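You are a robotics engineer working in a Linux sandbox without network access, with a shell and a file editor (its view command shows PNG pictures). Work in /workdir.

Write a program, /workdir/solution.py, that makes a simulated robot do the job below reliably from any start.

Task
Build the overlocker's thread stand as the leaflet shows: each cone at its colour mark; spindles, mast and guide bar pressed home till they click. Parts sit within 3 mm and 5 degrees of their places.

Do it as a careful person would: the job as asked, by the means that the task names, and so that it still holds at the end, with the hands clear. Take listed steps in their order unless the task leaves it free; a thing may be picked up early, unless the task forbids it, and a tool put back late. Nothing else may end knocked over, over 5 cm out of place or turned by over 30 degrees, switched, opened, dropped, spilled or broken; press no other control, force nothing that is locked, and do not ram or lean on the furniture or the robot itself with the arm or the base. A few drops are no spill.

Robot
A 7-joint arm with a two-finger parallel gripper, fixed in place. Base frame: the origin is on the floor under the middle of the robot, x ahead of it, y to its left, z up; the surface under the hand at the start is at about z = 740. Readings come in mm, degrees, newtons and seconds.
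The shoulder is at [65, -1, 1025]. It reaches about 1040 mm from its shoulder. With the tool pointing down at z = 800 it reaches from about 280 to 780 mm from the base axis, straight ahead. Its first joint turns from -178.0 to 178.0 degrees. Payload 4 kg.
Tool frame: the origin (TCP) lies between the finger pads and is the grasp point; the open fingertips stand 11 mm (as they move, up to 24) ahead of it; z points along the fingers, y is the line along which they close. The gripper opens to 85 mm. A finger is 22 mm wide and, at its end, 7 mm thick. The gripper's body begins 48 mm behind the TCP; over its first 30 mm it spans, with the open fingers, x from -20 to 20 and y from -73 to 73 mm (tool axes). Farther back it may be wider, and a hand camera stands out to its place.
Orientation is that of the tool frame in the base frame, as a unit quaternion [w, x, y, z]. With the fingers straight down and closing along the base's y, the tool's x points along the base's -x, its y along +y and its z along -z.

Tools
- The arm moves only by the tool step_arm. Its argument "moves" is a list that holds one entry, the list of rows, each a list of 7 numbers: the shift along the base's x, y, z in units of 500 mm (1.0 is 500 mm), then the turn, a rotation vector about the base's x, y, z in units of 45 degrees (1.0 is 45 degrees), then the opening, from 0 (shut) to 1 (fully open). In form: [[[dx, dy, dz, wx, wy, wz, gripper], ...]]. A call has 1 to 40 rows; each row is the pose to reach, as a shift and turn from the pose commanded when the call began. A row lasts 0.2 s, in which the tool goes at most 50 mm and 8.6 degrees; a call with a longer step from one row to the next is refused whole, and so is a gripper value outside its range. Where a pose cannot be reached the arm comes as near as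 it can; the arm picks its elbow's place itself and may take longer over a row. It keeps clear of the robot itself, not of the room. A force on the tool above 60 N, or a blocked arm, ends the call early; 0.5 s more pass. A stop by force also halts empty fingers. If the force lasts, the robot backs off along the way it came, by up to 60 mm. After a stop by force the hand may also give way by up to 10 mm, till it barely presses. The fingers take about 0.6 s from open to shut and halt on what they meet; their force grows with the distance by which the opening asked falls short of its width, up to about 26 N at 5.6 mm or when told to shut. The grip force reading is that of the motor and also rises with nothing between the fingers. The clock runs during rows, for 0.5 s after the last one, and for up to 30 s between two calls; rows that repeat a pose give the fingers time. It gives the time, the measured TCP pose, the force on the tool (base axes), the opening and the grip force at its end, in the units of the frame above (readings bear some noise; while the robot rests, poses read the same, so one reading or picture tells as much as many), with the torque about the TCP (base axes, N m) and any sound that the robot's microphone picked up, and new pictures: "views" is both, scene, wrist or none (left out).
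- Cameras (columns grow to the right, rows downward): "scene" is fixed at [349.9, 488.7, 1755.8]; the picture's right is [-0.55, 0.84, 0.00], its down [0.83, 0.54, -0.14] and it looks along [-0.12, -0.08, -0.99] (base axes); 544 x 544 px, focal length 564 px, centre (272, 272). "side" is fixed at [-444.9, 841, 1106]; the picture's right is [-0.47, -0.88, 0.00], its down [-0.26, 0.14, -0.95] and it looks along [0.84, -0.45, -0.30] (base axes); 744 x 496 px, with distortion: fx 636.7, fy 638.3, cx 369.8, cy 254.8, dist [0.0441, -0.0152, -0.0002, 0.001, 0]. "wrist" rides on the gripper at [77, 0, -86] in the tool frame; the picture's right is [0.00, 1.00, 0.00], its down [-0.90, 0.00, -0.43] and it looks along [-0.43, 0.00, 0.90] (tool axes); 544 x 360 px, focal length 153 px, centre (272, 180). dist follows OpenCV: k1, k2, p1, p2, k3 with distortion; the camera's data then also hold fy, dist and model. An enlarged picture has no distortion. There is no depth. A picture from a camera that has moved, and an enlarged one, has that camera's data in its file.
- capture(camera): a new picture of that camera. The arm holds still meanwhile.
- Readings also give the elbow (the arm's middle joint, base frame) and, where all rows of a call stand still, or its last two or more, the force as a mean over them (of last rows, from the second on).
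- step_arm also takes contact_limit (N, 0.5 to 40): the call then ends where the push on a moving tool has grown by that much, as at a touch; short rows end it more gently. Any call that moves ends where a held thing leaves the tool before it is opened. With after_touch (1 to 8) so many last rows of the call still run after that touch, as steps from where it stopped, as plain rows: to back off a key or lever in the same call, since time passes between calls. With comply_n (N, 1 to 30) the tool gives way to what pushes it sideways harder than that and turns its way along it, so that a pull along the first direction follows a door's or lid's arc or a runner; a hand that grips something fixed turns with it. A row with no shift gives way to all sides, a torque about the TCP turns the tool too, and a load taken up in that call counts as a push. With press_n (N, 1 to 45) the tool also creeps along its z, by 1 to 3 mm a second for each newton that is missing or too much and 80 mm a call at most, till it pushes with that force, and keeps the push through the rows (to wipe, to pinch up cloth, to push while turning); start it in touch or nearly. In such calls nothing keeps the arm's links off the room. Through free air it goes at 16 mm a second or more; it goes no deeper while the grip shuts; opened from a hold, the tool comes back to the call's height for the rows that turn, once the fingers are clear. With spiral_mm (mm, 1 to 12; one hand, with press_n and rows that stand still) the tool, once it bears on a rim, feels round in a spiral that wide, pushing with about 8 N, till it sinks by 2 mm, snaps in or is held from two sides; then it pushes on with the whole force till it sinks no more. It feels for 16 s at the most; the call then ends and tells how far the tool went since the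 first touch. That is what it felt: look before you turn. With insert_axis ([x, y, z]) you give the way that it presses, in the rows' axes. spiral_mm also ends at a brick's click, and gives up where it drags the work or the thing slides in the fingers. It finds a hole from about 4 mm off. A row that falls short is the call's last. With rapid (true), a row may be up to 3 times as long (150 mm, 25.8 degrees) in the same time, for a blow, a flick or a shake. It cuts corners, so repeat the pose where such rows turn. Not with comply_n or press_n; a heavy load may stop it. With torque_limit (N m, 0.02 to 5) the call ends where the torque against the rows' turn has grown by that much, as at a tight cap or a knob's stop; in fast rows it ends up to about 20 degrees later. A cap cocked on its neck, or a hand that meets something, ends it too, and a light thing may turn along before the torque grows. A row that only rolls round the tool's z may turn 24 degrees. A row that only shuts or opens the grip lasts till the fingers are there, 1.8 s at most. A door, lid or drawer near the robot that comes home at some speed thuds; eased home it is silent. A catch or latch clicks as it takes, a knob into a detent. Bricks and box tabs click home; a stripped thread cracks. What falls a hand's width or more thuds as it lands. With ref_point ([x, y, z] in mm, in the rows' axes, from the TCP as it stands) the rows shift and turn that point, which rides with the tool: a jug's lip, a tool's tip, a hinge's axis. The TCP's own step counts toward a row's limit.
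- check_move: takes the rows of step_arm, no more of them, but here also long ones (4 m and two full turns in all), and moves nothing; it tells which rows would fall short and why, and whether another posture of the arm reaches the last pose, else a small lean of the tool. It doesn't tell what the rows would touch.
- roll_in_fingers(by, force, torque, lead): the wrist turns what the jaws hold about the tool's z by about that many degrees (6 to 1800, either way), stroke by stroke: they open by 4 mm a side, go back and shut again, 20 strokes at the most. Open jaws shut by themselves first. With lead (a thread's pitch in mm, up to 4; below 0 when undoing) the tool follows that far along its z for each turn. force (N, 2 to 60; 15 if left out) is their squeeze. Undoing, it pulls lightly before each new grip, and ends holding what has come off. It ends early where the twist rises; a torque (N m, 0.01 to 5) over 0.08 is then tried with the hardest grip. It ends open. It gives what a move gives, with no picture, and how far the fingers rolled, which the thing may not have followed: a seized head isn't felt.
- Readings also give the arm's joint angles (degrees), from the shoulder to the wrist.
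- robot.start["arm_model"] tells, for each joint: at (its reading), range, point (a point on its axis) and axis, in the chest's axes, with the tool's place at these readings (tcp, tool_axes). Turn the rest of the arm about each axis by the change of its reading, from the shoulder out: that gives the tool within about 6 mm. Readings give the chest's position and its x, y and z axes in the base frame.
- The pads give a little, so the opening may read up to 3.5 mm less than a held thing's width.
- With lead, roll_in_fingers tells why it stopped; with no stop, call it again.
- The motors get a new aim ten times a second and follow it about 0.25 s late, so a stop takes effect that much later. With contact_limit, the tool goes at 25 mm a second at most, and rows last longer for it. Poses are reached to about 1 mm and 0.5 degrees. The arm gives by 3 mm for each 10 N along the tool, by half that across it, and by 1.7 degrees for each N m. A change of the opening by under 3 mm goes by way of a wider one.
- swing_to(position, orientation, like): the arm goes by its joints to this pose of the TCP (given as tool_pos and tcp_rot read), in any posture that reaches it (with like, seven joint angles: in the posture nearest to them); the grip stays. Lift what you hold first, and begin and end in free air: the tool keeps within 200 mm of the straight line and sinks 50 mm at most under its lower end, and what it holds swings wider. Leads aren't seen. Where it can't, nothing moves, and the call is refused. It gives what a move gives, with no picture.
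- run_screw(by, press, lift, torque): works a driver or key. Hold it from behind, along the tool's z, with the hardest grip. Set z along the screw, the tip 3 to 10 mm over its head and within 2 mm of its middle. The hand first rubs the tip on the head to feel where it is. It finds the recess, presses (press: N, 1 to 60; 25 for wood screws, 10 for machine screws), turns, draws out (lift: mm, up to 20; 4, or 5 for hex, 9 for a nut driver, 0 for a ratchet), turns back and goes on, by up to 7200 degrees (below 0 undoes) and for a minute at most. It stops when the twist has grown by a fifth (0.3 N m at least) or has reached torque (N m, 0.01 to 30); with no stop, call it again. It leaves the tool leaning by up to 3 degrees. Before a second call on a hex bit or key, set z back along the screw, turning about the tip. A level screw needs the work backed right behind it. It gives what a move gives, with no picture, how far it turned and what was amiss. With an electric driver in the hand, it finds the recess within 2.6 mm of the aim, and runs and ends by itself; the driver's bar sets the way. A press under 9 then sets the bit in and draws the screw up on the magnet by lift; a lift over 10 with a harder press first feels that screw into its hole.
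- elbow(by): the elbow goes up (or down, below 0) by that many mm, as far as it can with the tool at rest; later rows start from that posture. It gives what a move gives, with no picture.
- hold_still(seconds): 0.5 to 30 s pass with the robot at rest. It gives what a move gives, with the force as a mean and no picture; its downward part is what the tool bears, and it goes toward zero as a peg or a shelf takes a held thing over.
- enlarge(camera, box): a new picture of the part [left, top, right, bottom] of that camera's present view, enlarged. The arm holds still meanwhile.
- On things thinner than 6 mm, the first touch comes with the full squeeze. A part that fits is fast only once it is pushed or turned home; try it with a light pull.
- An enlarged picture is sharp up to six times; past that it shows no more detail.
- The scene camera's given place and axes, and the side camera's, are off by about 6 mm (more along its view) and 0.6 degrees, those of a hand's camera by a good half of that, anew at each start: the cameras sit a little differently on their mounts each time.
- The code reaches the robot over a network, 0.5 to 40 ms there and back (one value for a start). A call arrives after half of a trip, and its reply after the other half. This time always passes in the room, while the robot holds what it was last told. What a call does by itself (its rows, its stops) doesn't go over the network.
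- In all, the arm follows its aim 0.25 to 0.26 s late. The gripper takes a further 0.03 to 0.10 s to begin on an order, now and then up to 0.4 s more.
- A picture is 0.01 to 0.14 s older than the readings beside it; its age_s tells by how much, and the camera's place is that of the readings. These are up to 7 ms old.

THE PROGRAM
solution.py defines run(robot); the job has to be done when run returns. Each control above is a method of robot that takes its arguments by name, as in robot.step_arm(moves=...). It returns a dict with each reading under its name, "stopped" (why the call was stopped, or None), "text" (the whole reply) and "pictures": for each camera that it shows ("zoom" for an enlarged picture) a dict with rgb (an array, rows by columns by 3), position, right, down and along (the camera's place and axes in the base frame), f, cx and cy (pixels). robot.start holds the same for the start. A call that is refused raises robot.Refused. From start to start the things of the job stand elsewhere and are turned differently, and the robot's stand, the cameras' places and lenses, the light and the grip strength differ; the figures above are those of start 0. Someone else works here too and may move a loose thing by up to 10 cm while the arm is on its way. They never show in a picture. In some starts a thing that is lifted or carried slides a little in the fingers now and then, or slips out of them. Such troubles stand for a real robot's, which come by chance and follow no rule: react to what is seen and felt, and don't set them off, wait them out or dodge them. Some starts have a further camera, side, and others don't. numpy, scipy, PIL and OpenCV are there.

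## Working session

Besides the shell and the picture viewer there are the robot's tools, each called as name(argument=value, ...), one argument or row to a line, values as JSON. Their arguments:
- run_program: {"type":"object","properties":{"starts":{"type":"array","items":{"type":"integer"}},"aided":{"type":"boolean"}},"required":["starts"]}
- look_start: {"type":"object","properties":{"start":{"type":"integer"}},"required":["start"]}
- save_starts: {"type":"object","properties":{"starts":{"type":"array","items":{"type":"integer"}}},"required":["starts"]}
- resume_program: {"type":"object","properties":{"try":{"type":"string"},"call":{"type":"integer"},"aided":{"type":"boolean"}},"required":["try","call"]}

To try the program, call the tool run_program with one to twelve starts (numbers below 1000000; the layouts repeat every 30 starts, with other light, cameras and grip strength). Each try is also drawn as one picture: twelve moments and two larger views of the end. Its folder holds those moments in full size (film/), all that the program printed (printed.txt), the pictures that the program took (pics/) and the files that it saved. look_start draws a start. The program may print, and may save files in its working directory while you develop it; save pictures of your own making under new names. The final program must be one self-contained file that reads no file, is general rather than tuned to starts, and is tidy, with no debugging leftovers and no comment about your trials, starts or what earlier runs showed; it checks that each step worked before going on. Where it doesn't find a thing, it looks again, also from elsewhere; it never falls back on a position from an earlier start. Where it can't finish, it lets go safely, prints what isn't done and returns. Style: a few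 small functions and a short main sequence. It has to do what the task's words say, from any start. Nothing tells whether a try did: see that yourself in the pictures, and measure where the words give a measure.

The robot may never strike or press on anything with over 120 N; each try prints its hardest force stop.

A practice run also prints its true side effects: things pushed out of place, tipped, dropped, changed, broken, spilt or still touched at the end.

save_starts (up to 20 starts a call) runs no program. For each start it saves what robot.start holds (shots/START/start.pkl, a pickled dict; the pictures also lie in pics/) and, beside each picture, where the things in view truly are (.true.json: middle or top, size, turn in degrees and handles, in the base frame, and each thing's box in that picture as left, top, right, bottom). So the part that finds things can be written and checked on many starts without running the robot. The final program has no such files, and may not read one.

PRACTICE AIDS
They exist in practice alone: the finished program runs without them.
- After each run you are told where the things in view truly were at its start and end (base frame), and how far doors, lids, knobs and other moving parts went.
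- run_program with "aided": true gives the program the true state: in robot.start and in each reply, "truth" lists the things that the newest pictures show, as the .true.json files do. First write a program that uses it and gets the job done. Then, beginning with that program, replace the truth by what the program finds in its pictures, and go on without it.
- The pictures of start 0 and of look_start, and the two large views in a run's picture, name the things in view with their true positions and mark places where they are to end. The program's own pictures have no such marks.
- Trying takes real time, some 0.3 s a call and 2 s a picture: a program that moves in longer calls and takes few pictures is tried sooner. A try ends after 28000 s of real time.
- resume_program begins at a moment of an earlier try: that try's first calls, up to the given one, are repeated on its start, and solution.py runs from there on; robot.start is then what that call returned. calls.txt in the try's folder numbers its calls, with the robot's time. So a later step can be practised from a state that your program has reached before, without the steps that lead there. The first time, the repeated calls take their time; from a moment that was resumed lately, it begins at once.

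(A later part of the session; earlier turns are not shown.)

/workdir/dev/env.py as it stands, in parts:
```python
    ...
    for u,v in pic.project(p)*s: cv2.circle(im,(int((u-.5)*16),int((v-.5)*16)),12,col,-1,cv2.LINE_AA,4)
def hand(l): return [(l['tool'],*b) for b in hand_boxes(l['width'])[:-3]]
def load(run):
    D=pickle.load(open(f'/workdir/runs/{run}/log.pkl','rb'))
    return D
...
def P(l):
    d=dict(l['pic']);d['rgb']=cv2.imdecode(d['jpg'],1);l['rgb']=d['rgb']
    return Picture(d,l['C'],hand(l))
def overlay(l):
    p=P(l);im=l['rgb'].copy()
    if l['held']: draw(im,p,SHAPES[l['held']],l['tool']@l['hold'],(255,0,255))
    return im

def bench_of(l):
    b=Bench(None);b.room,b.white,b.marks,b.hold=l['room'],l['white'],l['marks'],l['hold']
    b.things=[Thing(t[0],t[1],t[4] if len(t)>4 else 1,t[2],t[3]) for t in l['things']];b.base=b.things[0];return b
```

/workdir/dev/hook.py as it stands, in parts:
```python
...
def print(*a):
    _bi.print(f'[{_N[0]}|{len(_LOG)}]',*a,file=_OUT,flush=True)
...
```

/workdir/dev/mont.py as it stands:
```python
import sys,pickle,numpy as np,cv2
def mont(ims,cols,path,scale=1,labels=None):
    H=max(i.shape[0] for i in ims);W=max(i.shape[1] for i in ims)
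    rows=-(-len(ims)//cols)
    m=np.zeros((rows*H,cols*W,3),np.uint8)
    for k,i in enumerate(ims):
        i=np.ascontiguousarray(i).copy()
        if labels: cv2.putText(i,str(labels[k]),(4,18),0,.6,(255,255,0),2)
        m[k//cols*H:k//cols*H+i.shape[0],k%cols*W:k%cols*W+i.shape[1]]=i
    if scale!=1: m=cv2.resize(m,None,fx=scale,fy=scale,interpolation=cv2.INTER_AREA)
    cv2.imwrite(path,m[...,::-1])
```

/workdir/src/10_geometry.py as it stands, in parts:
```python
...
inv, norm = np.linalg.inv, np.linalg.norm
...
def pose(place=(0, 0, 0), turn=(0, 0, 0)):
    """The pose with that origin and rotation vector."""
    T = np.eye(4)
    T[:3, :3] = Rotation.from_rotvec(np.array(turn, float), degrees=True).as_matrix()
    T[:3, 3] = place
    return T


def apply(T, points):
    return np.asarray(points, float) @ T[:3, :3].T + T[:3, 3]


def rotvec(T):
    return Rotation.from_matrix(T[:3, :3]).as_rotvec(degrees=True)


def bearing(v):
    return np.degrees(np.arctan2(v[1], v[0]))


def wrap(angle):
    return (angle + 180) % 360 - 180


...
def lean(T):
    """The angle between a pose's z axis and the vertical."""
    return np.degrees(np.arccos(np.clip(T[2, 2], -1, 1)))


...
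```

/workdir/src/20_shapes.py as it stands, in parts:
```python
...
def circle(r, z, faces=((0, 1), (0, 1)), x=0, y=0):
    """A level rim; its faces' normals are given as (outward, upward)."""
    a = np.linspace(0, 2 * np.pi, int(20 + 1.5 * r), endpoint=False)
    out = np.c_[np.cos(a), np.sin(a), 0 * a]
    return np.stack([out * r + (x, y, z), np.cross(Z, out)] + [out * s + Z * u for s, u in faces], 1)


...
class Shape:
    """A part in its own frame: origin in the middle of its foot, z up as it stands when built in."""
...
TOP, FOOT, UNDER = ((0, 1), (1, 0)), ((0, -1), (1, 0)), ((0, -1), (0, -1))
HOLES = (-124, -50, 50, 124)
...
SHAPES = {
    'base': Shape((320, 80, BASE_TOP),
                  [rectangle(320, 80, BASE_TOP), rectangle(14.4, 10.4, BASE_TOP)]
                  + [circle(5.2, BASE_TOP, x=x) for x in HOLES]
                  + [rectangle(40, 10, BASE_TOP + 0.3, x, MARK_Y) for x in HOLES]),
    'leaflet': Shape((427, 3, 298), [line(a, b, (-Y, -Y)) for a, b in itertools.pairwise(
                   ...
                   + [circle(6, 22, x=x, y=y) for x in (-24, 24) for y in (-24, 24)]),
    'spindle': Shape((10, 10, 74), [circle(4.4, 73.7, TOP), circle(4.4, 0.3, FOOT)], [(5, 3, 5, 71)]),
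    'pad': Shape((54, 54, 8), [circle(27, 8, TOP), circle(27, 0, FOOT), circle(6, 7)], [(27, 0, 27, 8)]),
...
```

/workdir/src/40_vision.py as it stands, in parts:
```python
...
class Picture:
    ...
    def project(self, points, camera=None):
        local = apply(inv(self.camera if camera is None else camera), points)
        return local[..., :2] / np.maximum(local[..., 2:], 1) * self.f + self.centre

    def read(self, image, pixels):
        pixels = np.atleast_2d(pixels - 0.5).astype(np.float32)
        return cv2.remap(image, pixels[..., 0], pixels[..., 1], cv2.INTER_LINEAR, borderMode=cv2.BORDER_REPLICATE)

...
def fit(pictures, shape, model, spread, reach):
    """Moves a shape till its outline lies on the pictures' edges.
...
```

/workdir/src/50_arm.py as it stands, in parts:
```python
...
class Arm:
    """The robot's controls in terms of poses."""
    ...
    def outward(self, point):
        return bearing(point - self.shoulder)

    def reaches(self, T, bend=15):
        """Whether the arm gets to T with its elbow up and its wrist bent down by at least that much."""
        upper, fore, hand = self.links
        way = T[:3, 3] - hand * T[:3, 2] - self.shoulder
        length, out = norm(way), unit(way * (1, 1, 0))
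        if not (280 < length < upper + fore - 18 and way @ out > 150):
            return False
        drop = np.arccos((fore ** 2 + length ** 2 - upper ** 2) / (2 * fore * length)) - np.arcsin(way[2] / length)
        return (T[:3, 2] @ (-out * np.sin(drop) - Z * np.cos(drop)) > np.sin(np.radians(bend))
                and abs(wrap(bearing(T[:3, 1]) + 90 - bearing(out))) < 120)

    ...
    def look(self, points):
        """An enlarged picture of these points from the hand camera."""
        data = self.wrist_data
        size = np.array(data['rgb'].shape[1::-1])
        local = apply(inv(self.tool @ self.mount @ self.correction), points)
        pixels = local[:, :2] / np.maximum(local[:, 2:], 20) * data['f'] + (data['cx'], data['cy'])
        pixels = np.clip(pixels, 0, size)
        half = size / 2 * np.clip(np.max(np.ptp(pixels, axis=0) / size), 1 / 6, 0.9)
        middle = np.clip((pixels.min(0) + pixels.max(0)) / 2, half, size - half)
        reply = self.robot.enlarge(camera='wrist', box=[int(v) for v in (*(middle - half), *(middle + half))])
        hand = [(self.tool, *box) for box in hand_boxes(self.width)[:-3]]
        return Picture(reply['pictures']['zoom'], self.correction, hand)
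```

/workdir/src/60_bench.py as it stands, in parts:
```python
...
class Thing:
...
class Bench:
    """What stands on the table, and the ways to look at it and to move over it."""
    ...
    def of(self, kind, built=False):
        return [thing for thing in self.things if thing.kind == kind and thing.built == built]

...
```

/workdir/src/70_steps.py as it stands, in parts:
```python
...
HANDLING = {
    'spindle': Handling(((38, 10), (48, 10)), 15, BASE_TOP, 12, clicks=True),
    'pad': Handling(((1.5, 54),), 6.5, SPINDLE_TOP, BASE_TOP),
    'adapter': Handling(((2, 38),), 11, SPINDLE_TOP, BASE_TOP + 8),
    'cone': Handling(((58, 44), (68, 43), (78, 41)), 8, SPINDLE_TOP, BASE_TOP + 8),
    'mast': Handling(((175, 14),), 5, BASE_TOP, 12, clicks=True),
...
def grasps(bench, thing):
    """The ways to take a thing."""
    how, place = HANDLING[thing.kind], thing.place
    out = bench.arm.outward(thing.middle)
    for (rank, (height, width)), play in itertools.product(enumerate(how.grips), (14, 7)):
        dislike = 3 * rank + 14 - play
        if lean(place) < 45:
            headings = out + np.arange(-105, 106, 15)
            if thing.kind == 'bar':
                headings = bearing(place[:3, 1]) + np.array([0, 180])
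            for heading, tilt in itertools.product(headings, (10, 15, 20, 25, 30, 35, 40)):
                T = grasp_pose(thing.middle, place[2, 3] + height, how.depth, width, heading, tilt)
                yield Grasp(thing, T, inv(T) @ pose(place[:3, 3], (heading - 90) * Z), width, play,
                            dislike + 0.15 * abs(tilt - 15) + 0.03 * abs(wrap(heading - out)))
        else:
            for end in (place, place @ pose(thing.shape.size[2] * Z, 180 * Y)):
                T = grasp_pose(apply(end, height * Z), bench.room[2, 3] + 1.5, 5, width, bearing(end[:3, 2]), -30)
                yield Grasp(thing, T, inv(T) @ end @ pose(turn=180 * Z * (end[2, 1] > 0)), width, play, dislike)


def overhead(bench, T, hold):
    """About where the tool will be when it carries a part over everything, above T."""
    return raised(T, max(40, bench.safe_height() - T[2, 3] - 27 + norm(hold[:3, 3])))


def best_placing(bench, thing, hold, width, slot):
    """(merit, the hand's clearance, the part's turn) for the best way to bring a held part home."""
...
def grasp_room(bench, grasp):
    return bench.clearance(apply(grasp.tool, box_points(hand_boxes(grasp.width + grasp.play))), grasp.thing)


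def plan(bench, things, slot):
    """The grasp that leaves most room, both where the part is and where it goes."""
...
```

```bash
cd /workdir; cat runs/009_start1/out.txt | cut -c1-200
```

```text
[13|5] [-0.6 70.8 -0. ] [397.16 619.   739.68]
[23|10] STEP ('spindle', -124, None) ad ad ad ad ba bl co0 co2 co3 co1 ma pa pa pa pa sp sp sp sp
[25|11]   aim spindle tilt 15 w 10 14 dislike 0.0 (np.float64(0.67), array([ 0.07, -0.06,  0.  ]))
[31|11]   gripped 10.2 [-0.3 -0.2 -0.2] 43.7 room 11.890298631350383
[34|12]   hold [-5.11 -0.72  5.44] [-0.07  1.98 -0.02] 0.83 0.9 10.2
[36|13]   base [-0.17  0.03] 0.96 0.39
[40|13]   down (0, 0) 0 [-124.1    -0.62   15.66] [-1.  -1.2  0.2] 0
[41|13]   press 6 [-124.31   -0.55   15.66] [ 0.5 -1.4  0.3] 0
[42|13]   press 9 [-124.36   -0.54   15.36] [-1.5 -1.7  0.8] 0
[43|13]      !! step_arm heard: snap
[43|13]   press 12 [-124.18   -1.22    5.55] [-4.  -6.8  8.2] 1
[46|14]   seat [ 0.09 -1.07  0.12 -0.35  0.   -0.  ] 0.9 1.0
[46|14] STEP ('spindle', -50, None) ad ad ad ad ba bl co0 co2 co3 co1 ma pa pa pa pa sp sp sp
[48|15]   aim spindle tilt 15 w 10 14 dislike 0.0 (np.float64(0.73), array([-0.32, -0.52,  0.  ]))
[56|15]   gripped 10.0 [ 0.6 -0.3 -0.4] 43.9 room 11.99023395984807
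[59|16]   hold [-8.34 -1.4   9.47] [-0.13  3.55 -0.01] 0.76 0.88 10.0
[61|17]   base [-0.02  0.02] 0.94 0.4
[65|17]   down (0, 0) 0 [-50.16   0.17  13.39] [0.5 0.4 0. ] 0
[66|17]   press 6 [-50.3    0.03  13.39] [-1.1 -0.4  0.2] 0
[67|17]   press 9 [-50.37   0.24  13.39] [-0.7  0.1  1.1] 0
[68|17]   press 12 [-50.59   0.45  13.29] [-0.1 -0.4  0.7] 0
[69|17]   press 16 [-50.3    1.21  13.27] [ 1.1 -0.4  2.1] 0
[73|17]   pressed [ 0.47 -1.3  42.51] [ 0.3  0.4 -0.4] 0
[75|18]   seat [ 0.34 -1.92  2.79  1.18  0.07  0.  ] 0.24 0.85
[75|18] STEP ('spindle', 50, None) ad ad ad ad ba bl co0 co2 co3 co1 ma pa pa pa pa sp sp
[77|19]   aim spindle tilt 15 w 10 14 dislike 0.0 (np.float64(0.8), array([0.02, 0.82, 0.  ]))
[85|19]   gripped 9.9 [ 2.2 -1.4  0.4] 43.6 room 28.820871443171974
[88|20]   hold [-5.56 -0.45  5.2 ] [-0.13  2.06 -0.03] 0.83 0.86 9.9
[90|21]   base [0.01 0.05] 1.0 0.39
[94|21]   down (0, 0) 0 [50.43 -1.   15.61] [-0.5  0.2  0.2] 0
[95|21]   press 6 [50.89 -0.5  16.01] [-0.6 -1.1  0.5] 0
[96|21]   press 9 [50.34 -0.56 15.81] [-0.8 -0.8  0.3] 0
[97|21]      !! step_arm heard: snap
[97|21]   press 12 [49.87 -1.15  5.91] [-4.8 -4.9 10.8] 1
[100|22]   seat [ 0.1  -1.26  1.22 -0.63 -0.05 -0.  ] 0.87 1.0
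[100|22] STEP ('spindle', 124, None) ad ad ad ad ba bl co0 co2 co3 co1 ma pa pa pa pa sp
[102|23]   aim spindle tilt 15 w 10 14 dislike 0.0 (np.float64(0.86), array([-0.01, -0.75,  0.  ]))
[110|23]   gripped 9.8 [-0.1  0.1 -0.8] 43.8 room 35.420596899211404
[113|24]   hold [-3.84 -0.67  5.38] [-0.17  1.89 -0.04] 0.76 0.83 9.8
[115|25]   base [-0.03  0.1 ] 0.98 0.34
[119|25]   down (0, 0) 0 [124.9    0.21  16.19] [-0.8  0.1  1. ] 0
[120|25]   press 6 [125.18   0.36  16.29] [-0.8  0.2  0. ] 0
[121|25]   press 9 [124.9    0.07  15.89] [-0.5  0.   0.5] 0
[122|25]   press 12 [124.47   0.78  15.49] [-1.7 -0.9  0.4] 0
[123|25]      !! step_arm heard: snap
[123|25]   press 16 [123.7    0.16   5.99] [-5.5 -3.5 10.2] 1
[126|26]   seat [ 0.11 -1.14  0.78 -0.53 -0.07 -0.  ] 0.88 1.0
[126|26] STEP ('pad', -124, None) ad ad ad ad ba bl co0 co2 co3 co1 ma pa pa pa pa
[128|27]   aim pad tilt 15 w 54 14 dislike 0.0 (np.float64(0.92), array([-0.17,  0.29,  0.  ]))
[136|27]   gripped 53.5 [-0.9 -0.5 -0.5] 43.7 room 15.909998823039587
[139|28]   hold [-0.02 -0.28  0.19] [ 0.19 -0.91  0.05] 0.88 0.88 53.5
[141|29]   base [ 0.1  -0.32] 1.0 0.14
[145|29]   down (0, 0) 45 [-124.45    0.52   82.39] [1.2 0.  0. ] 0
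[147|30]   hold [ 0.28  0.44 -0.35] [ 0.11 -0.21  0.04] 0.89 0.89 53.5
[149|31]   base [0.1  0.36] 1.0 0.14
[153|31]   down (0, 0) 45 [-123.32   -0.23   23.85] [ 0.4  0.3 -0.1] 0
[156|32]   seat [ 0.5  -0.11 -0.17 -0.08 -0.17  0.  ] 0.83 1.0
[156|32] STEP ('pad', -50, None) ad ad ad ad ba bl co0 co2 co3 co1 ma pa pa pa
[158|33]   aim pad tilt 15 w 54 14 dislike 0.0 (np.float64(0.91), array([0.05, 0.25, 0.  ]))
[166|33]   gripped 52.7 [-0.4  0.5  0.6] 43.8 room 15.256289473936839
[169|34]   hold [ 0.16 -0.86  0.32] [-0.1  -0.82 -0.04] 0.89 0.89 52.7
[171|35]   base [ 0.15 -0.17] 0.88 0.24
[175|35]   down (0, 0) 45 [-49.37  -0.53  23.74] [ 0.  -0.6 -0.4] 0
[178|36]   seat [ 1.23 -0.93 -0.44 -0.11 -0.29  0.  ] 0.99 1.0
[178|36] STEP ('pad', 50, None) ad ad ad ad ba bl co0 co2 co3 co1 ma pa pa
[180|37]   aim pad tilt 15 w 54 14 dislike 0.0 (np.float64(0.93), array([-0.25,  0.19,  0.  ]))
[188|37]   gripped 53.6 [ 0.8  1.  -0.6] 43.5 room 15.909998823039587
[191|38]   hold [-0.36 -0.76 -0.23] [-0.17 -0.56 -0.06] 0.91 0.91 53.6
[193|39]   base [-0.61  0.3 ] 0.95 0.14
[197|39]   down (0, 0) -15 [49.86 -0.15 23.83] [-0.8  0.4  1.1] 0
[200|40]   seat [-0.43 -0.13 -0.53 -0.33  0.17 -0.  ] 0.87 1.0
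[200|40] STEP ('pad', 124, None) ad ad ad ad ba bl co0 co2 co3 co1 ma pa
[202|41]   aim pad tilt 15 w 54 14 dislike 0.4 (np.float64(0.91), array([-0.28,  0.02,  0.  ]))
[209|41]   gripped 53.1 [ 0.2 -0.2  0. ] 43.8 room 9.839878908934601
[212|42]   hold [ 1.34 -0.36  0.88] [ 0.02 -5.13 -0.01] 0.87 0.88 53.1
[214|43]   base [0.48 0.33] 1.0 0.22
[218|43]   down (0, 0) 15 [124.04   0.    25.05] [-0.2  1.1  0.5] 0
[221|44]   seat [ 0.07 -0.11 -0.36 -0.07 -0.03  0.  ] 0.9 1.0
[221|44] STEP ('adapter', -124, None) ad ad ad ad ba bl co0 co2 co3 co1 ma
[223|45]   aim adapter tilt 15 w 38 14 dislike 0.0 (np.float64(0.96), array([-0.5 ,  0.05,  0.  ]))
[231|45]   gripped 37.7 [-0.4  0.2 -0.1] 43.8 room 11.538969318027728
[234|46]   hold [-0.2  -0.61  0.25] [-0.16  0.24 -0.05] 0.9 0.9 37.7
[236|47]   base [-0.04  0.48] 0.99 0.17
[240|47]   down (0, 0) 15 [-123.6    -0.76   32.01] [-2.3 -0.6  0. ] 0
[243|48]   seat [ 0.66 -0.66 -0.37 -0.06 -0.08  0.  ] 0.88 1.0
[243|48] STEP ('adapter', -50, None) ad ad ad ba bl co0 co2 co3 co1 ma
[245|49]   aim adapter tilt 15 w 38 14 dislike 0.0 (np.float64(0.95), array([ 0.07, -0.05,  0.  ]))
[249|49] TROUBLE the fingers met something beside the adapter
[249|49]   recover 52.3 [-70.18 -98.13  31.52] stopped in row 2: the force on the tool changed by as much as was asked; the commanded pose now lies on the row's line, as far along as the tool got
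[251|49] STEP ('adapter', -50, None) ad ad? ad ba bl co0 co2 co3 co1 ma
[253|50]   aim adapter tilt 15 w 38 14 dislike 0.0 (np.float64(0.95), array([-0.18, -0.24,  0.  ]))
[261|50]   gripped 37.6 [ 0.  -0.4  0.1] 44.1 room 10.080527107770589
[264|51]   hold [ 0.25  0.2  -0.01] [0.2  0.1  0.05] 0.87 0.88 37.6
[266|52]   base [ 0.11 -0.38] 0.93 0.25
[270|52]   down (0, 0) 0 [-50.03   0.15  32.08] [0.  0.4 0.6] 0
[273|53]   seat [-0.14  0.4  -0.02 -0.01 -0.03  0.  ] 0.91 1.0
[273|53] STEP ('adapter', 50, None) ad ad? ba bl co0 co2 co3 co1 ma
[275|54]   aim adapter tilt 15 w 38 14 dislike 0.9 (np.float64(0.98), array([0.12, 0.15, 0.  ]))
[283|54]   gripped 37.1 [-0.8 -0.7 -0.2] 43.8 room 12.592443764423138
[286|55]   hold [ 0.51 -0.69 -0.11] [-0.23 -0.02 -0.08] 0.93 0.93 36.7
[288|56]   base [-0.35 -0.01] 0.98 0.22
[291|56]   down (0, 0) 0 [49.42 -0.12 31.84] [ 1.   0.  -0.3] 0
[294|57]   seat [-0.56 -0.17 -0.18 -0.03 -0.02  0.  ] 0.78 1.0
[294|57] STEP ('adapter', 124, None) ad? ba bl co0 co2 co3 co1 ma
[298|59]   aim adapter tilt 15 w 38 14 dislike 0.0 (np.float64(0.95), array([-0.16,  0.16,  0.  ]))
[302|59] TROUBLE the fingers met something beside the adapter
[302|59]   recover 51.4 [-71.59 -98.91  30.82] stopped in row 2: the force on the tool changed by as much as was asked; the commanded pose now lies on the row's line, as far along as the tool got
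[304|59] STEP ('adapter', 124, None) ad? ba bl co2 co0 co3 co1 ma
[308|61]   aim adapter tilt 15 w 38 14 dislike 0.0 (np.float64(0.97), array([-0.17,  0.36,  0.  ]))
[312|61] TROUBLE the fingers met something beside the adapter
[312|61]   recover 52.4 [-69.88 -99.88  30.82] stopped in row 2: the force on the tool changed by as much as was asked; the commanded pose now lies on the row's line, as far along as the tool got
[314|61] STEP ('adapter', 124, None) ad? ba bl co2 co0 co3 co1 ma
[318|63]   aim adapter tilt 15 w 38 14 dislike 0.0 (np.float64(0.95), array([0.03, 0.22, 0.  ]))
[322|63] TROUBLE the fingers met something beside the adapter
[322|63]   recover 52.6 [-69.27 -97.26  31.92] stopped in row 3: the force on the tool changed by as much as was asked; the commanded pose now lies on the row's line, as far along as the tool got
[324|63] STEP ('adapter', 124, None) ad? ba bl co2 co0 co3 co1 ma
[328|65]   aim adapter tilt 15 w 38 14 dislike 0.0 (np.float64(0.95), array([-0.33,  0.38,  0.  ]))
[332|65] TROUBLE the fingers met something beside the adapter
[332|65]   recover 52.4 [-72.18 -96.8   31.72] stopped in row 2: the force on the tool changed by as much as was asked; the commanded pose now lies on the row's line, as far along as the tool got
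```

```bash
cd /workdir && cat runs/009_start2/out.txt | cut -c1-170 | grep -v -E 'STEP|base|gripped'; cd dev; cat > v1.py <<'E'
from env import *
ims=[];lab=[]
for run in ('009_start1','009_start2'):
    D=load(run);L=D['log']
    for i,l in enumerate(L):
        if l['tag']=='measure_hold' and l['held']=='spindle':
            ims.append(overlay(l)[:,150:394]);lab.append(i)
mont(ims[:8],4,'/tmp/a.png',1.5,labels=lab)
E
python3 v1.py
```

```text
[13|5] [-7.5 72.   0. ] [715.9  153.16 740.11]
[25|11]   aim spindle tilt 15 w 10 14 dislike 0.0 (np.float64(0.69), array([-0.2 , -0.03,  0.  ]))
[36|12]   hold [-2.56 -1.15  2.44] [-0.19  1.41 -0.07] 0.85 0.87 10.0
[40|13]   down (0, 0) 0 [-123.87    0.27   18.03] [-0.1  0.6  0.9] 0
[42|14]   hold [-0.7   0.01  0.57] [-0.09 -0.07 -0.02] 0.96 0.96 10.0
[48|15]   down (0, 0) 0 [-124.69   -0.32   17.6 ] [0.  0.4 0.7] 0
[49|15]   press 6 [-124.81    0.3    17.61] [-1.   0.   0.7] 0
[50|15]      !! step_arm heard: snap
[50|15]   press 9 [-124.4    -0.75    8.41] [-0.6  0.   0.8] 1
[53|16]   seat [ 0.08 -1.29  0.51 -0.4  -0.01  0.  ] 0.92 1.0
[55|17]   aim spindle tilt 15 w 10 14 dislike 0.0 (np.float64(0.8), array([-0.42,  0.28,  0.  ]))
[66|18]   hold [-3.55 -0.63  4.3 ] [-0.22  1.57 -0.06] 0.8 0.88 10.1
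[72|19]   down (0, 0) 0 [-50.41  -0.48  16.88] [-0.3 -1.4  0.1] 0
[73|19]   press 6 [-50.43  -0.14  16.58] [-0.4 -0.7 -0.6] 0
[74|19]   press 9 [-50.38   0.67  16.28] [0.4 0.2 0.9] 0
[75|19]      !! step_arm heard: snap
[75|19]   press 12 [-49.83  -0.06   7.29] [-5.6 -2.6 11.5] 1
[78|20]   seat [ 0.23 -1.31  0.65 -0.46 -0.03 -0.  ] 0.87 1.0
[80|21]   aim spindle tilt 15 w 10 14 dislike 0.0 (np.float64(0.79), array([0.32, 0.21, 0.  ]))
[91|22]   hold [-2.11 -0.43  1.49] [-0.2   1.22 -0.05] 0.85 0.89 9.9
[97|23]      !! step_arm heard: snap
[97|23]   down (0, 0) 0 [49.52 -0.46 10.36] [ 0.1  2.1 -0.2] 1
[100|24]   seat [-0.2  -0.59  0.53 -0.21 -0.01  0.  ] 0.92 1.0
[102|25]   aim spindle tilt 15 w 10 14 dislike 0.0 (np.float64(0.93), array([-0.23, -0.07,  0.  ]))
[113|26]   hold [-0.43 -0.94  0.67] [-0.55  0.89 -0.15] 0.9 0.9 9.2
[119|27]      !! step_arm heard: snap
[119|27]   down (0, 0) 0 [123.96  -0.26  11.27] [-0.8 -0.5 -1. ] 1
[122|28]   seat [ 0.15 -1.04  0.11 -0.26 -0.04 -0.  ] 0.95 1.0
[124|29]   aim pad tilt 15 w 54 14 dislike 0.0 (np.float64(0.93), array([0.32, 0.42, 0.  ]))
[135|30]   hold [-0.13  0.16 -0.27] [-0.18 -0.81 -0.05] 0.96 0.96 53.6
[141|31]   down (0, 0) -15 [-124.2    -0.55   23.22] [-0.4 -0.9  1.8] 0
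[144|32]   seat [-0.59 -0.56 -0.79 -0.33  0.13  0.  ] 0.89 1.0
[146|33]   aim pad tilt 15 w 54 14 dislike 0.0 (np.float64(0.87), array([-0.21,  0.  ,  0.  ]))
[155|34]   hold [ 0.65 -0.42  0.29] [-0.14 -2.24 -0.06] 0.87 0.88 53.9
[161|35]   down (0, 0) 30 [-49.59   0.5   23.14] [-0.9  0.9  0.2] 0
[164|36]   seat [-0.06  0.22 -0.26 -0.12 -0.05  0.  ] 0.86 1.0
[166|37]   aim pad tilt 15 w 54 14 dislike 0.0 (np.float64(0.9), array([0.31, 0.36, 0.  ]))
[177|38]   hold [-0.04 -0.21  0.45] [-0.05 -0.69 -0.02] 0.93 0.93 54.0
[183|39]   down (0, 0) -15 [49.39  0.34 82.87] [-1.  -0.6 -0.7] 0
[185|40]   hold [ 0.1  -0.17  0.47] [-0.04 -0.18 -0.01] 0.96 0.96 54.0
[191|41]   down (0, 0) -15 [49.41  0.51 23.02] [ 0.4 -0.1  1.2] 0
[194|42]   seat [-0.23  0.54 -0.55 -0.23  0.17  0.  ] 0.85 1.0
[194|42] TROUBLE the hand has no room to take the pad
[194|42]   recover 62.0 [49.3  -4.82 76.29] None
[196|42] TROUBLE the hand has no room to take the pad
[196|42]   recover 84.9 [ 48.91  -5.05 164.99] None
[198|42] TROUBLE the hand has no room to take the pad
[198|42]   recover 84.9 [ 48.92  -5.15 164.99] None
[200|42] TROUBLE the hand has no room to take the pad
[200|42]   recover 84.9 [ 48.92  -5.15 164.99] None
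```

View /tmp/a.png

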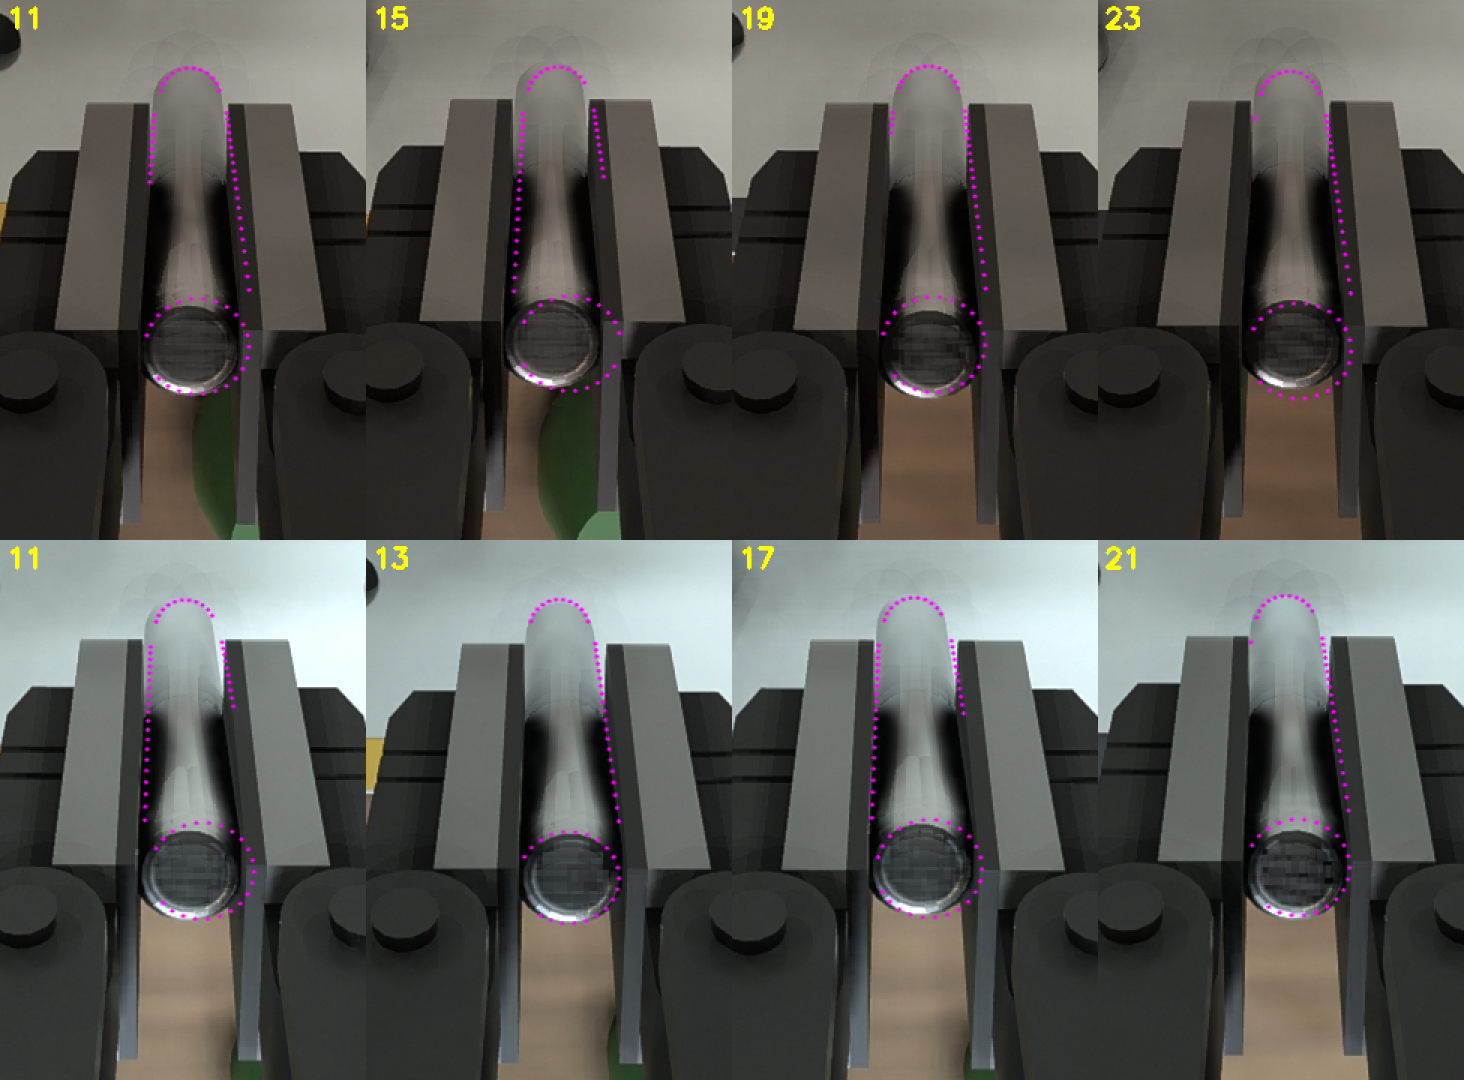

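```bash
cd /workdir/dev; cat > v6.py <<'E'
from env import *
data=[]
for run,ids in (('009_start1',(11,15,19,23)),('009_start2',(11,17,21,25)),('006_start0',(12,15,18,21))):
    L=load(run)['log']
    for i in ids:
        l=L[i];p=P(l)
        # sideways offset from the lower flanks and foot only
        sh=Shape((10,10,74),[circle(4.4,0.3,FOOT)],[(5,3,5,36)])
        p.screens=[]
        x,q,s=fit([p],sh,lambda x,p:(p.camera,l['tool']@pose(x[:3],x[3:])@l['hold']),(1,1,.01,.01,.01,.01),2)
        W=l['tool']@pose(x[:3],x[3:])@l['hold'];print(run,i,x[:3],round(q,2))
        # rectify the top on the level z=74
        g=np.arange(-9,9,0.05);xx,yy=np.meshgrid(g,-g)
        pts=apply(W,np.stack([xx,yy,0*xx+74],-1))
        im=p.read(l['rgb'].astype(np.float32),p.project(pts))
        im=np.clip((im/255)**0.6*300,0,255).astype(np.uint8)
        for r in (3,4,5): cv2.circle(im,(180,180),int(r/0.05),(255,255,0),1)
        data.append(im)
mont(data,4,'/tmp/a.png')
E
python3 v6.py
```

```text
009_start1 11 [ 0.36 -0.42  0.  ] 0.97
009_start1 15 [ 1.13 -1.13  0.  ] 0.91
009_start1 19 [-0.18 -0.24 -0.  ] 0.91
009_start1 23 [ 1.46 -0.11  0.  ] 0.91
009_start2 11 [ 0.38 -0.93  0.  ] 0.85
009_start2 17 [ 0.74 -0.5   0.  ] 0.88
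009_start2 21 [ 0.09 -0.21  0.  ] 0.94
009_start2 25 [ 0.97 -0.31  0.  ] 0.94
006_start0 12 [ 0.55 -0.8   0.  ] 0.91
006_start0 15 [ 0.57 -0.15  0.  ] 0.74
006_start0 18 [0.74 0.19 0.  ] 0.88
006_start0 21 [ 2.03 -0.57  0.  ] 0.88
```

View /tmp/a.png

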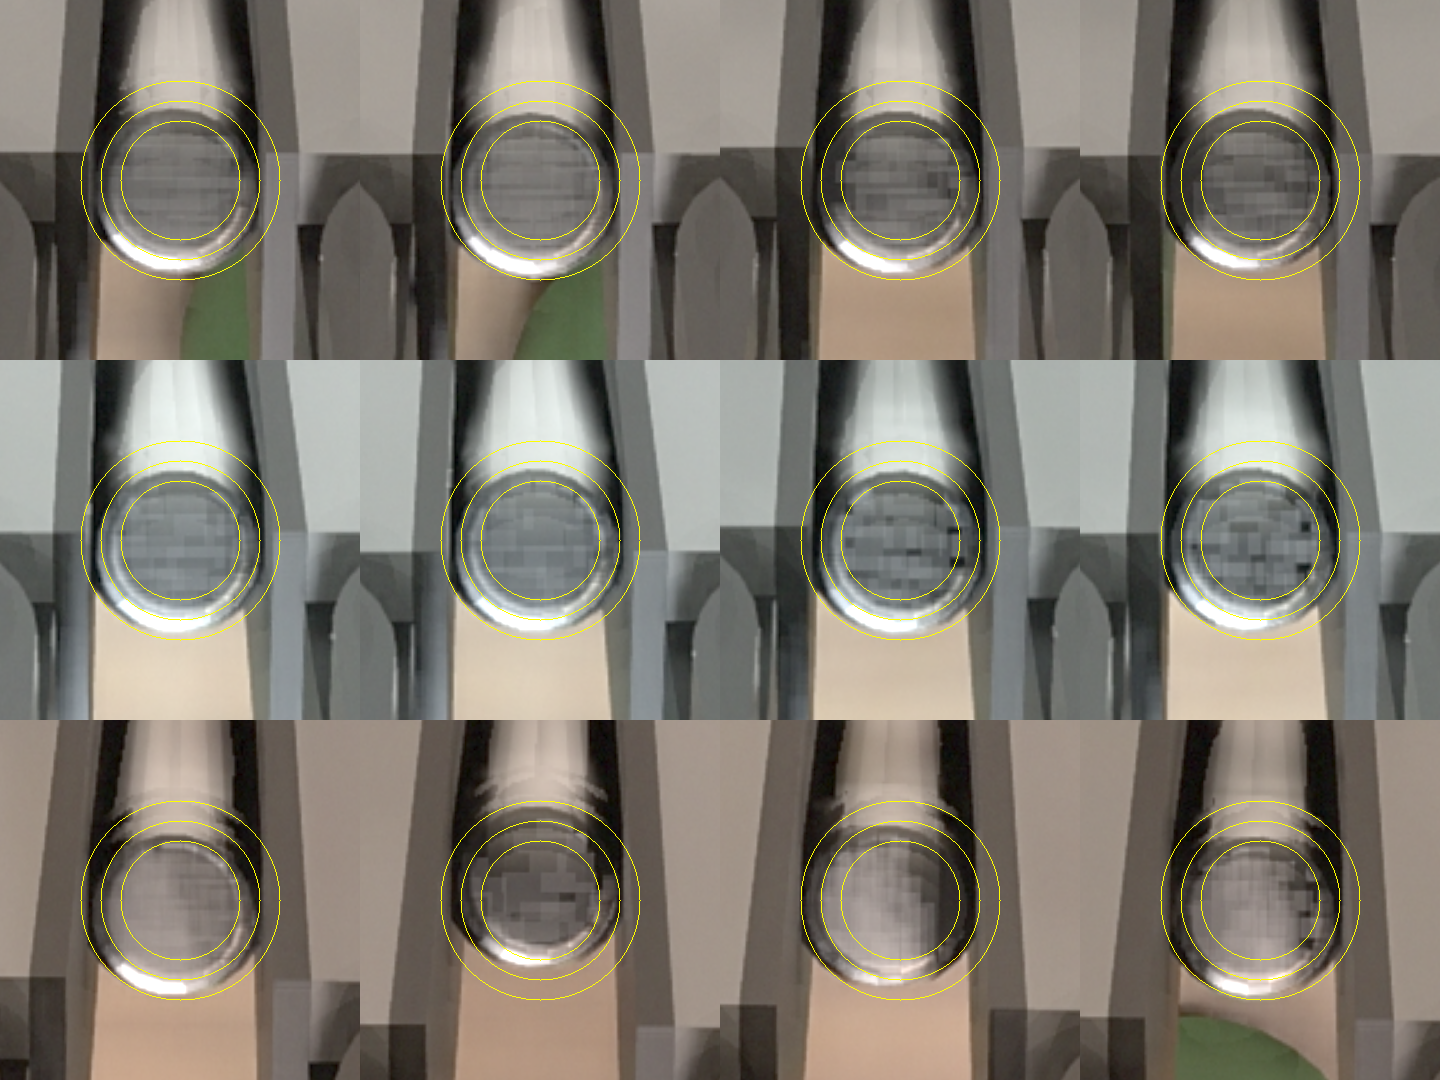

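```bash
cd /workdir/dev; cat > v7.py <<'E'
from env import *
data=[]
for run,ids in (('009_start1',(11,15,19,23)),('009_start2',(11,17,21,25)),('006_start0',(12,15,18,21))):
    L=load(run)['log']
    data+=[(L[i],P(L[i])) for i in ids]
for rt,zt,rf,fl in ((4.05,73.7,4.9,36),(4.15,73.5,4.9,36),(4.0,73.7,4.8,36),(4.05,73.7,4.9,70)):
  sh=Shape((10,10,74),[circle(rt,zt,TOP),circle(rf,0.3,FOOT)],[(5,1,5,fl)])
  for spread in ((2,1,2,.5,1.5,.5),(1,1,.3,.3,.3,.3)):
    out=[]
    for l,p in data:
        p.screens=[]
        x,q,s=fit([p],sh,lambda x,p:(p.camera,l['tool']@pose(x[:3],x[3:])@l['hold']),spread,2)
        W0=l['tool']@l['hold'];E=inv(W0)@l['tool']@pose(x[:3],x[3:])@l['hold']
        out.append([*E[:3,3],*rotvec(E)[:2],q])
    out=np.array(out);print(rt,zt,rf,fl,spread,'mean',out.mean(0),'sd',out.std(0))
    if rt==4.05 and fl==36: print(out)
E
python3 v7.py
```

```text
4.05 73.7 4.9 36 (2, 1, 2, 0.5, 1.5, 0.5) mean [-0.42  0.12 -0.16  0.14 -0.12  0.89] sd [0.38 0.54 0.38 0.27 0.14 0.04]
[[-0.37 -0.19  0.15  0.03 -0.24  0.95]
 [-1.2   0.51  0.1   0.28 -0.25  0.88]
 [-0.18 -0.69  0.36  0.01 -0.11  0.9 ]
 [-0.17  0.8  -0.2   0.24 -0.31  0.87]
 [-0.92 -0.22 -0.18  0.19 -0.1   0.88]
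 [-0.39  0.17 -0.11  0.19 -0.22  0.92]
 [-0.18 -0.41  0.04  0.18 -0.04  0.88]
 [-0.29  0.24 -0.52  0.27  0.04  0.93]
 [-0.75  0.04  0.11  0.28 -0.29  0.92]
 [-0.14 -0.26 -1.15 -0.58 -0.11  0.77]
 [ 0.26  0.06 -0.41 -0.06  0.    0.92]
 [-0.65  1.36 -0.1   0.61  0.19  0.9 ]]
4.05 73.7 4.9 36 (1, 1, 0.3, 0.3, 0.3, 0.3) mean [-0.43  0.15  0.04  0.09 -0.1   0.9 ] sd [0.38 0.56 0.11 0.21 0.13 0.04]
[[-0.39 -0.25 -0.03  0.06 -0.2   0.97]
 [-1.23  0.43  0.1   0.21 -0.22  0.92]
 [-0.19 -0.83 -0.13  0.09 -0.12  0.88]
 [-0.21  0.86  0.17  0.13 -0.27  0.88]
 [-0.93 -0.24 -0.06  0.12 -0.1   0.88]
 [-0.41  0.14  0.02  0.11 -0.2   0.92]
 [-0.18 -0.46 -0.08  0.18 -0.03  0.88]
 [-0.3   0.37  0.06  0.12 -0.01  0.93]
 [-0.76 -0.05  0.05  0.22 -0.28  0.9 ]
 [-0.23  0.3   0.06 -0.48  0.1   0.82]
 [ 0.26  0.18  0.01 -0.1   0.01  0.92]
 [-0.63  1.35  0.3   0.43  0.13  0.93]]
4.15 73.5 4.9 36 (2, 1, 2, 0.5, 1.5, 0.5) mean [-0.41  0.04 -0.49  0.3  -0.1   0.91] sd [0.38 0.6  0.52 0.33 0.12 0.03]
4.15 73.5 4.9 36 (1, 1, 0.3, 0.3, 0.3, 0.3) mean [-0.42  0.13  0.03  0.14 -0.08  0.9 ] sd [0.39 0.57 0.12 0.2  0.09 0.04]
4.0 73.7 4.8 36 (2, 1, 2, 0.5, 1.5, 0.5) mean [-0.43  0.34  0.24  0.17 -0.1   0.9 ] sd [0.38 0.55 0.39 0.29 0.23 0.05]
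4.0 73.7 4.8 36 (1, 1, 0.3, 0.3, 0.3, 0.3) mean [-0.44  0.27  0.09  0.16 -0.05  0.9 ] sd [0.38 0.56 0.1  0.17 0.19 0.04]
4.05 73.7 4.9 70 (2, 1, 2, 0.5, 1.5, 0.5) mean [-0.42 -0.02 -0.65  0.27 -0.    0.84] sd [0.39 0.57 0.63 0.31 0.22 0.05]
4.05 73.7 4.9 70 (1, 1, 0.3, 0.3, 0.3, 0.3) mean [-0.43  0.14  0.01  0.11 -0.07  0.84] sd [0.38 0.57 0.11 0.19 0.15 0.05]
```

```bash
cd /workdir; sed -i 's/\[circle(4.4, 73.7, TOP), circle(4.4, 0.3, FOOT)\], \[(5, 3, 5, 71)\]/[circle(4.05, 73.7, TOP), circle(4.9, 0.3, FOOT)], [(5, 1, 5, 70)]/' src/20_shapes.py; sed -i 's/hand_boxes(self.width)\[:-3\]/hand_boxes(self.width - 2.5)[:-3]/' src/50_arm.py; sed -i "s/hand_boxes(l\['width'\])/hand_boxes(l['width']-2.5)/" dev/env.py; cd dev; cat > v8.py <<'E'
from env import *
for run in ('009_start1','009_start2','006_start0'):
    L=load(run)['log'];out={}
    for i,l in enumerate(L):
        if l['tag']!='measure_hold' or L[i-2]['tag']=='measure_hold':continue
        p=P(l);sh=SHAPES[l['held']]
        x,q,s=fit([p],sh,lambda x,p:(p.camera,l['tool']@pose(x[:3],x[3:])@l['hold']),(2,1,2,.5,1.5,.5),3)
        W0=l['tool']@l['hold'];E=inv(W0)@l['tool']@pose(x[:3],x[3:])@l['hold']
        print(run,i,l['held'],np.array([*E[:3,3],*rotvec(E)[:2],q,s]))
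D=load('009_start2');l=D['log'][-1];b=bench_of(l)
class R: start=D['start']
b.arm=arm=Arm(R)
t=b.of('pad')[0];print(apply(inv(b.room),t.middle),norm((t.middle-arm.shoulder)[:2]),arm.links,arm.shoulder)
for g in grasps(b,t):
    if g.play==14 and abs(wrap(bearing(g.tool[:3,1])+90-arm.outward(t.middle)))<20:
        print(round(180-lean(g.tool)),round(wrap(bearing(g.tool[:3,1])+90-arm.outward(t.middle))),arm.reaches(g.tool),arm.reaches(overhead(b,g.tool,g.hold)),round(grasp_room(b,g),1),np.round(best_placing(b,t,g.hold,54,124),1))
E
python3 v8.py
```

```text
009_start1 11 spindle [-0.38 -0.18  0.19  0.03 -0.22  0.93  0.51]
009_start1 15 spindle [-1.18  0.53  0.15  0.28 -0.25  0.88  0.51]
009_start1 19 spindle [-0.13 -0.65  0.51  0.02  0.02  0.92  0.46]
009_start1 23 spindle [-0.18  0.89  0.16  0.17 -0.13  0.89  0.48]
009_start1 27 pad [-0.35 -0.34 -0.27 -0.91  0.19  0.88  0.9 ]
009_start1 33 pad [-0.8  -0.1  -0.26 -0.75 -0.12  0.89  0.88]
009_start1 37 pad [-0.7  -0.66  0.06 -0.59 -0.16  0.9   0.91]
009_start1 41 pad [-0.43 -0.34  0.28 -0.79 -0.2   0.87  0.89]
009_start1 45 adapter [-0.58  0.   -0.22  0.24 -0.09  0.92  0.94]
009_start1 50 adapter [ 0.08  0.31 -0.03  0.28  0.24  0.89  0.93]
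009_start1 54 adapter [-0.6   0.47  0.26 -0.02 -0.21  0.93  0.93]
009_start2 11 spindle [-0.93 -0.12  0.25  0.12  0.17  0.84  0.48]
009_start2 17 spindle [-0.4   0.15 -0.13  0.18 -0.22  0.89  0.47]
009_start2 21 spindle [-0.18 -0.37  0.2   0.15 -0.05  0.84  0.48]
009_start2 25 spindle [-0.27  0.36 -0.08  0.15 -0.36  0.97  0.42]
009_start2 29 pad [ 0.25 -0.53  0.22 -0.75 -0.2   0.98  0.9 ]
009_start2 33 pad [-0.37 -0.14 -0.05 -0.8  -0.18  0.86  0.9 ]
009_start2 37 pad [-0.17 -0.2  -0.47 -0.64 -0.07  0.93  0.9 ]
006_start0 12 spindle [-0.76  0.03  0.1   0.29 -0.26  0.86  0.56]
006_start0 15 spindle [-0.15 -0.22 -1.17 -0.54 -0.13  0.71  0.49]
006_start0 18 spindle [ 0.36  0.12 -0.16  0.06 -0.23  0.83  0.53]
006_start0 21 spindle [-0.64  1.35 -0.08  0.59  0.16  0.93  0.58]
006_start0 24 pad [-0.79  0.23  0.2  -0.58 -0.32  0.98  0.9 ]
006_start0 27 pad [-0.05 -0.11 -0.49 -1.03  0.02  0.96  0.89]
006_start0 30 pad [-0.83  0.18  0.27 -0.73 -0.13  0.93  0.87]
006_start0 33 pad [-0.81 -0.14  0.36 -0.84 -0.17  0.95  0.89]
006_start0 36 adapter [-1.09 -0.03  0.03  0.04  0.05  0.97  0.92]
006_start0 39 adapter [-0.72 -3.52  2.15 -0.99 -0.06  0.92  0.86]
006_start0 42 adapter [-0.39  0.28  0.02  0.08 -0.07  0.97  0.99]
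006_start0 45 adapter [-0.31 -0.1   0.03  0.1   0.03  0.95  0.93]
006_start0 48 cone [-0.7   2.26  0.7   0.77 -0.3   0.95  0.97]
006_start0 51 cone [ 0.41 -5.44 -1.46 -2.17 -0.25  0.37  0.78]
006_start0 54 cone [-0.82  0.84  0.58  0.32  0.13  0.94  0.95]
006_start0 57 cone [ 0.2   0.77  1.35  0.06 -0.71  0.82  0.95]
006_start0 60 mast [ 0.33 -0.26 -0.42 -0.07 -0.33  0.19  0.8 ]
006_start0 63 bar [-0.6  -0.07  0.34 -0.17 -0.02  0.88  0.92]
[-276.21   29.28    4.  ] 872.6224265314974 (np.float64(420.7631637869456), np.float64(314.4749274584542), np.float64(309.50008077543373)) [  59.9    0.  1024.7]
10 -15 False False -16.7 [ 8.7  9.3 30. ]
15 -15 False False -11.2 [ 9.2  9.8 30. ]
20 -15 False False -10.8 [ 9.1 10.1 45. ]
25 -15 False False -10.4 [ 9.3  9.9 30. ]
30 -15 False False -10.2 [ 8.7  9.6 45. ]
35 -15 True True -9.3 [ 7.8  9.3 75. ]
40 -15 True True -9.2 [ 4.   5.2 60. ]
10 0 False False -16.0 [ 8.7  9.3 30. ]
15 0 False False -16.0 [ 9.2  9.8 30. ]
20 0 False False -16.9 [ 9.1 10.1 45. ]
25 0 False False -16.1 [ 9.3  9.9 30. ]
30 0 True False -15.8 [ 8.7  9.6 45. ]
35 0 True True -16.6 [ 7.8  9.3 75. ]
40 0 True True -16.8 [ 4.   5.2 60. ]
10 15 False False -15.9 [ 8.7  9.3 30. ]
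15 15 False False -21.2 [ 9.2  9.8 30. ]
20 15 False False -22.8 [ 9.1 10.1 45. ]
25 15 False False -24.4 [ 9.3  9.9 30. ]
30 15 False False -25.5 [ 8.7  9.6 45. ]
35 15 True True -25.8 [ 7.8  9.3 75. ]
40 15 True True -26.4 [ 4.   5.2 60. ]
```

```bash
cd /workdir; sed -i 's/upper + fore - 18/upper + fore - 10/' src/50_arm.py; sed -i 's/itertools.product(headings, (10, 15, 20, 25, 30, 35, 40))/itertools.product(headings, range(10, 51, 5))/' src/70_steps.py; cd dev; cat > v9.py <<'E'
from env import *
import sys
for n in range(int(sys.argv[1]),20,2):
    s=pickle.load(open(f'/workdir/shots/{n}/start.pkl','rb'))
    class R: start=s
    arm=Arm(R);b=Bench(arm)
    tr={}
    for f in glob.glob(f'/workdir/shots/{n}/pics/*.true.json'):
        for t in json.load(open(f))['things']: tr[(t['name'],*t['centre'])]=t
    bt=[t for t in tr.values() if 'base' in t['name']][0]
    B=pose([*bt['centre'][:2],740],bt['yaw']*Z)
    if (B[:3,1]@B[:3,3]*1-B[2,1]*740)<0: B=B@pose(turn=180*Z)
    b.base=Thing('base',B,built=True);b.things=[b.base];b.room=B@pose(65*Y)
    for t in tr.values():
        k=[k for k in('pad','adapter','thread cone','spindle') if k in t['name']]
        if not k: continue
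        k=k[0].split()[-1];c=[i for i,w in enumerate(('yellow','red','black','white')) if w in t['name']]
        b.things.append(Thing(k,pose([*t['centre'][:2],t['foot_top_z'][0]]),1,c[0] if c else None))
    out=[]
    for kind in('spindle','pad','adapter','cone'):
        for k,slot in enumerate(HOLES):
            th=[t for t in b.of(kind) if t.colour in(None,k)]
            if th:
                try:
                    g=plan(b,th,slot);t=g.thing;pl=best_placing(b,t,g.hold,g.width,slot)
                    if g.dislike>2.5 or grasp_room(b,g)<5 or pl[1]<5: out.append(f"{kind}{k} t{180-lean(g.tool):.0f} h{wrap(bearing(g.tool[:3,1])+90-arm.outward(t.middle)):.0f} w{g.width} p{g.play} r{grasp_room(b,g):.0f}/{pl[1]:.0f}")
                except Trouble: out.append(f'FAIL {kind}{k}');t=th[0]
                b.things.remove(t)
            b.things.append(Thing(kind,B@pose((slot,0,HANDLING[kind].seat)),built=True,colour=k if kind=='cone' else None))
    print(n,len(tr),round(norm(B[:2,3])),'; '.join(out),flush=True)
E
(python3 v9.py 0 > /tmp/p0.txt & python3 v9.py 1 > /tmp/p1.txt; wait); cat /tmp/p0.txt /tmp/p1.txt | sort -n
```

```text
0 16 663 pad3 t20 h-60 w54 p14 r11/10
1 16 735 cone1 t30 h15 w44 p14 r18/13
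2 16 732 FAIL pad3
3 16 625 
4 16 691 pad3 t30 h0 w54 p14 r1/10
5 16 583 pad3 t20 h-60 w54 p14 r6/10; adapter2 t15 h-90 w38 p14 r13/9; adapter3 t35 h75 w38 p14 r9/9
6 16 587 adapter2 t15 h-90 w38 p14 r13/9; adapter3 t30 h45 w38 p14 r12/9
7 16 726 cone2 t50 h-45 w44 p14 r11/21
8 16 623 
9 16 633 FAIL cone1
10 16 718 FAIL pad3
11 16 645 adapter3 t10 h-105 w38 p14 r0/9; cone2 t40 h-45 w44 p14 r6/12
12 16 632 FAIL adapter3
13 16 711 cone1 t40 h0 w41 p14 r19/12
14 16 676 FAIL pad3
15 16 625 FAIL cone2
16 16 740 cone1 t35 h-15 w44 p14 r10/21
17 16 628 FAIL adapter3; cone2 t30 h-15 w44 p14 r11/20
18 16 741 FAIL pad3
19 16 638 FAIL adapter3; cone3 t30 h45 w44 p14 r14/21
```

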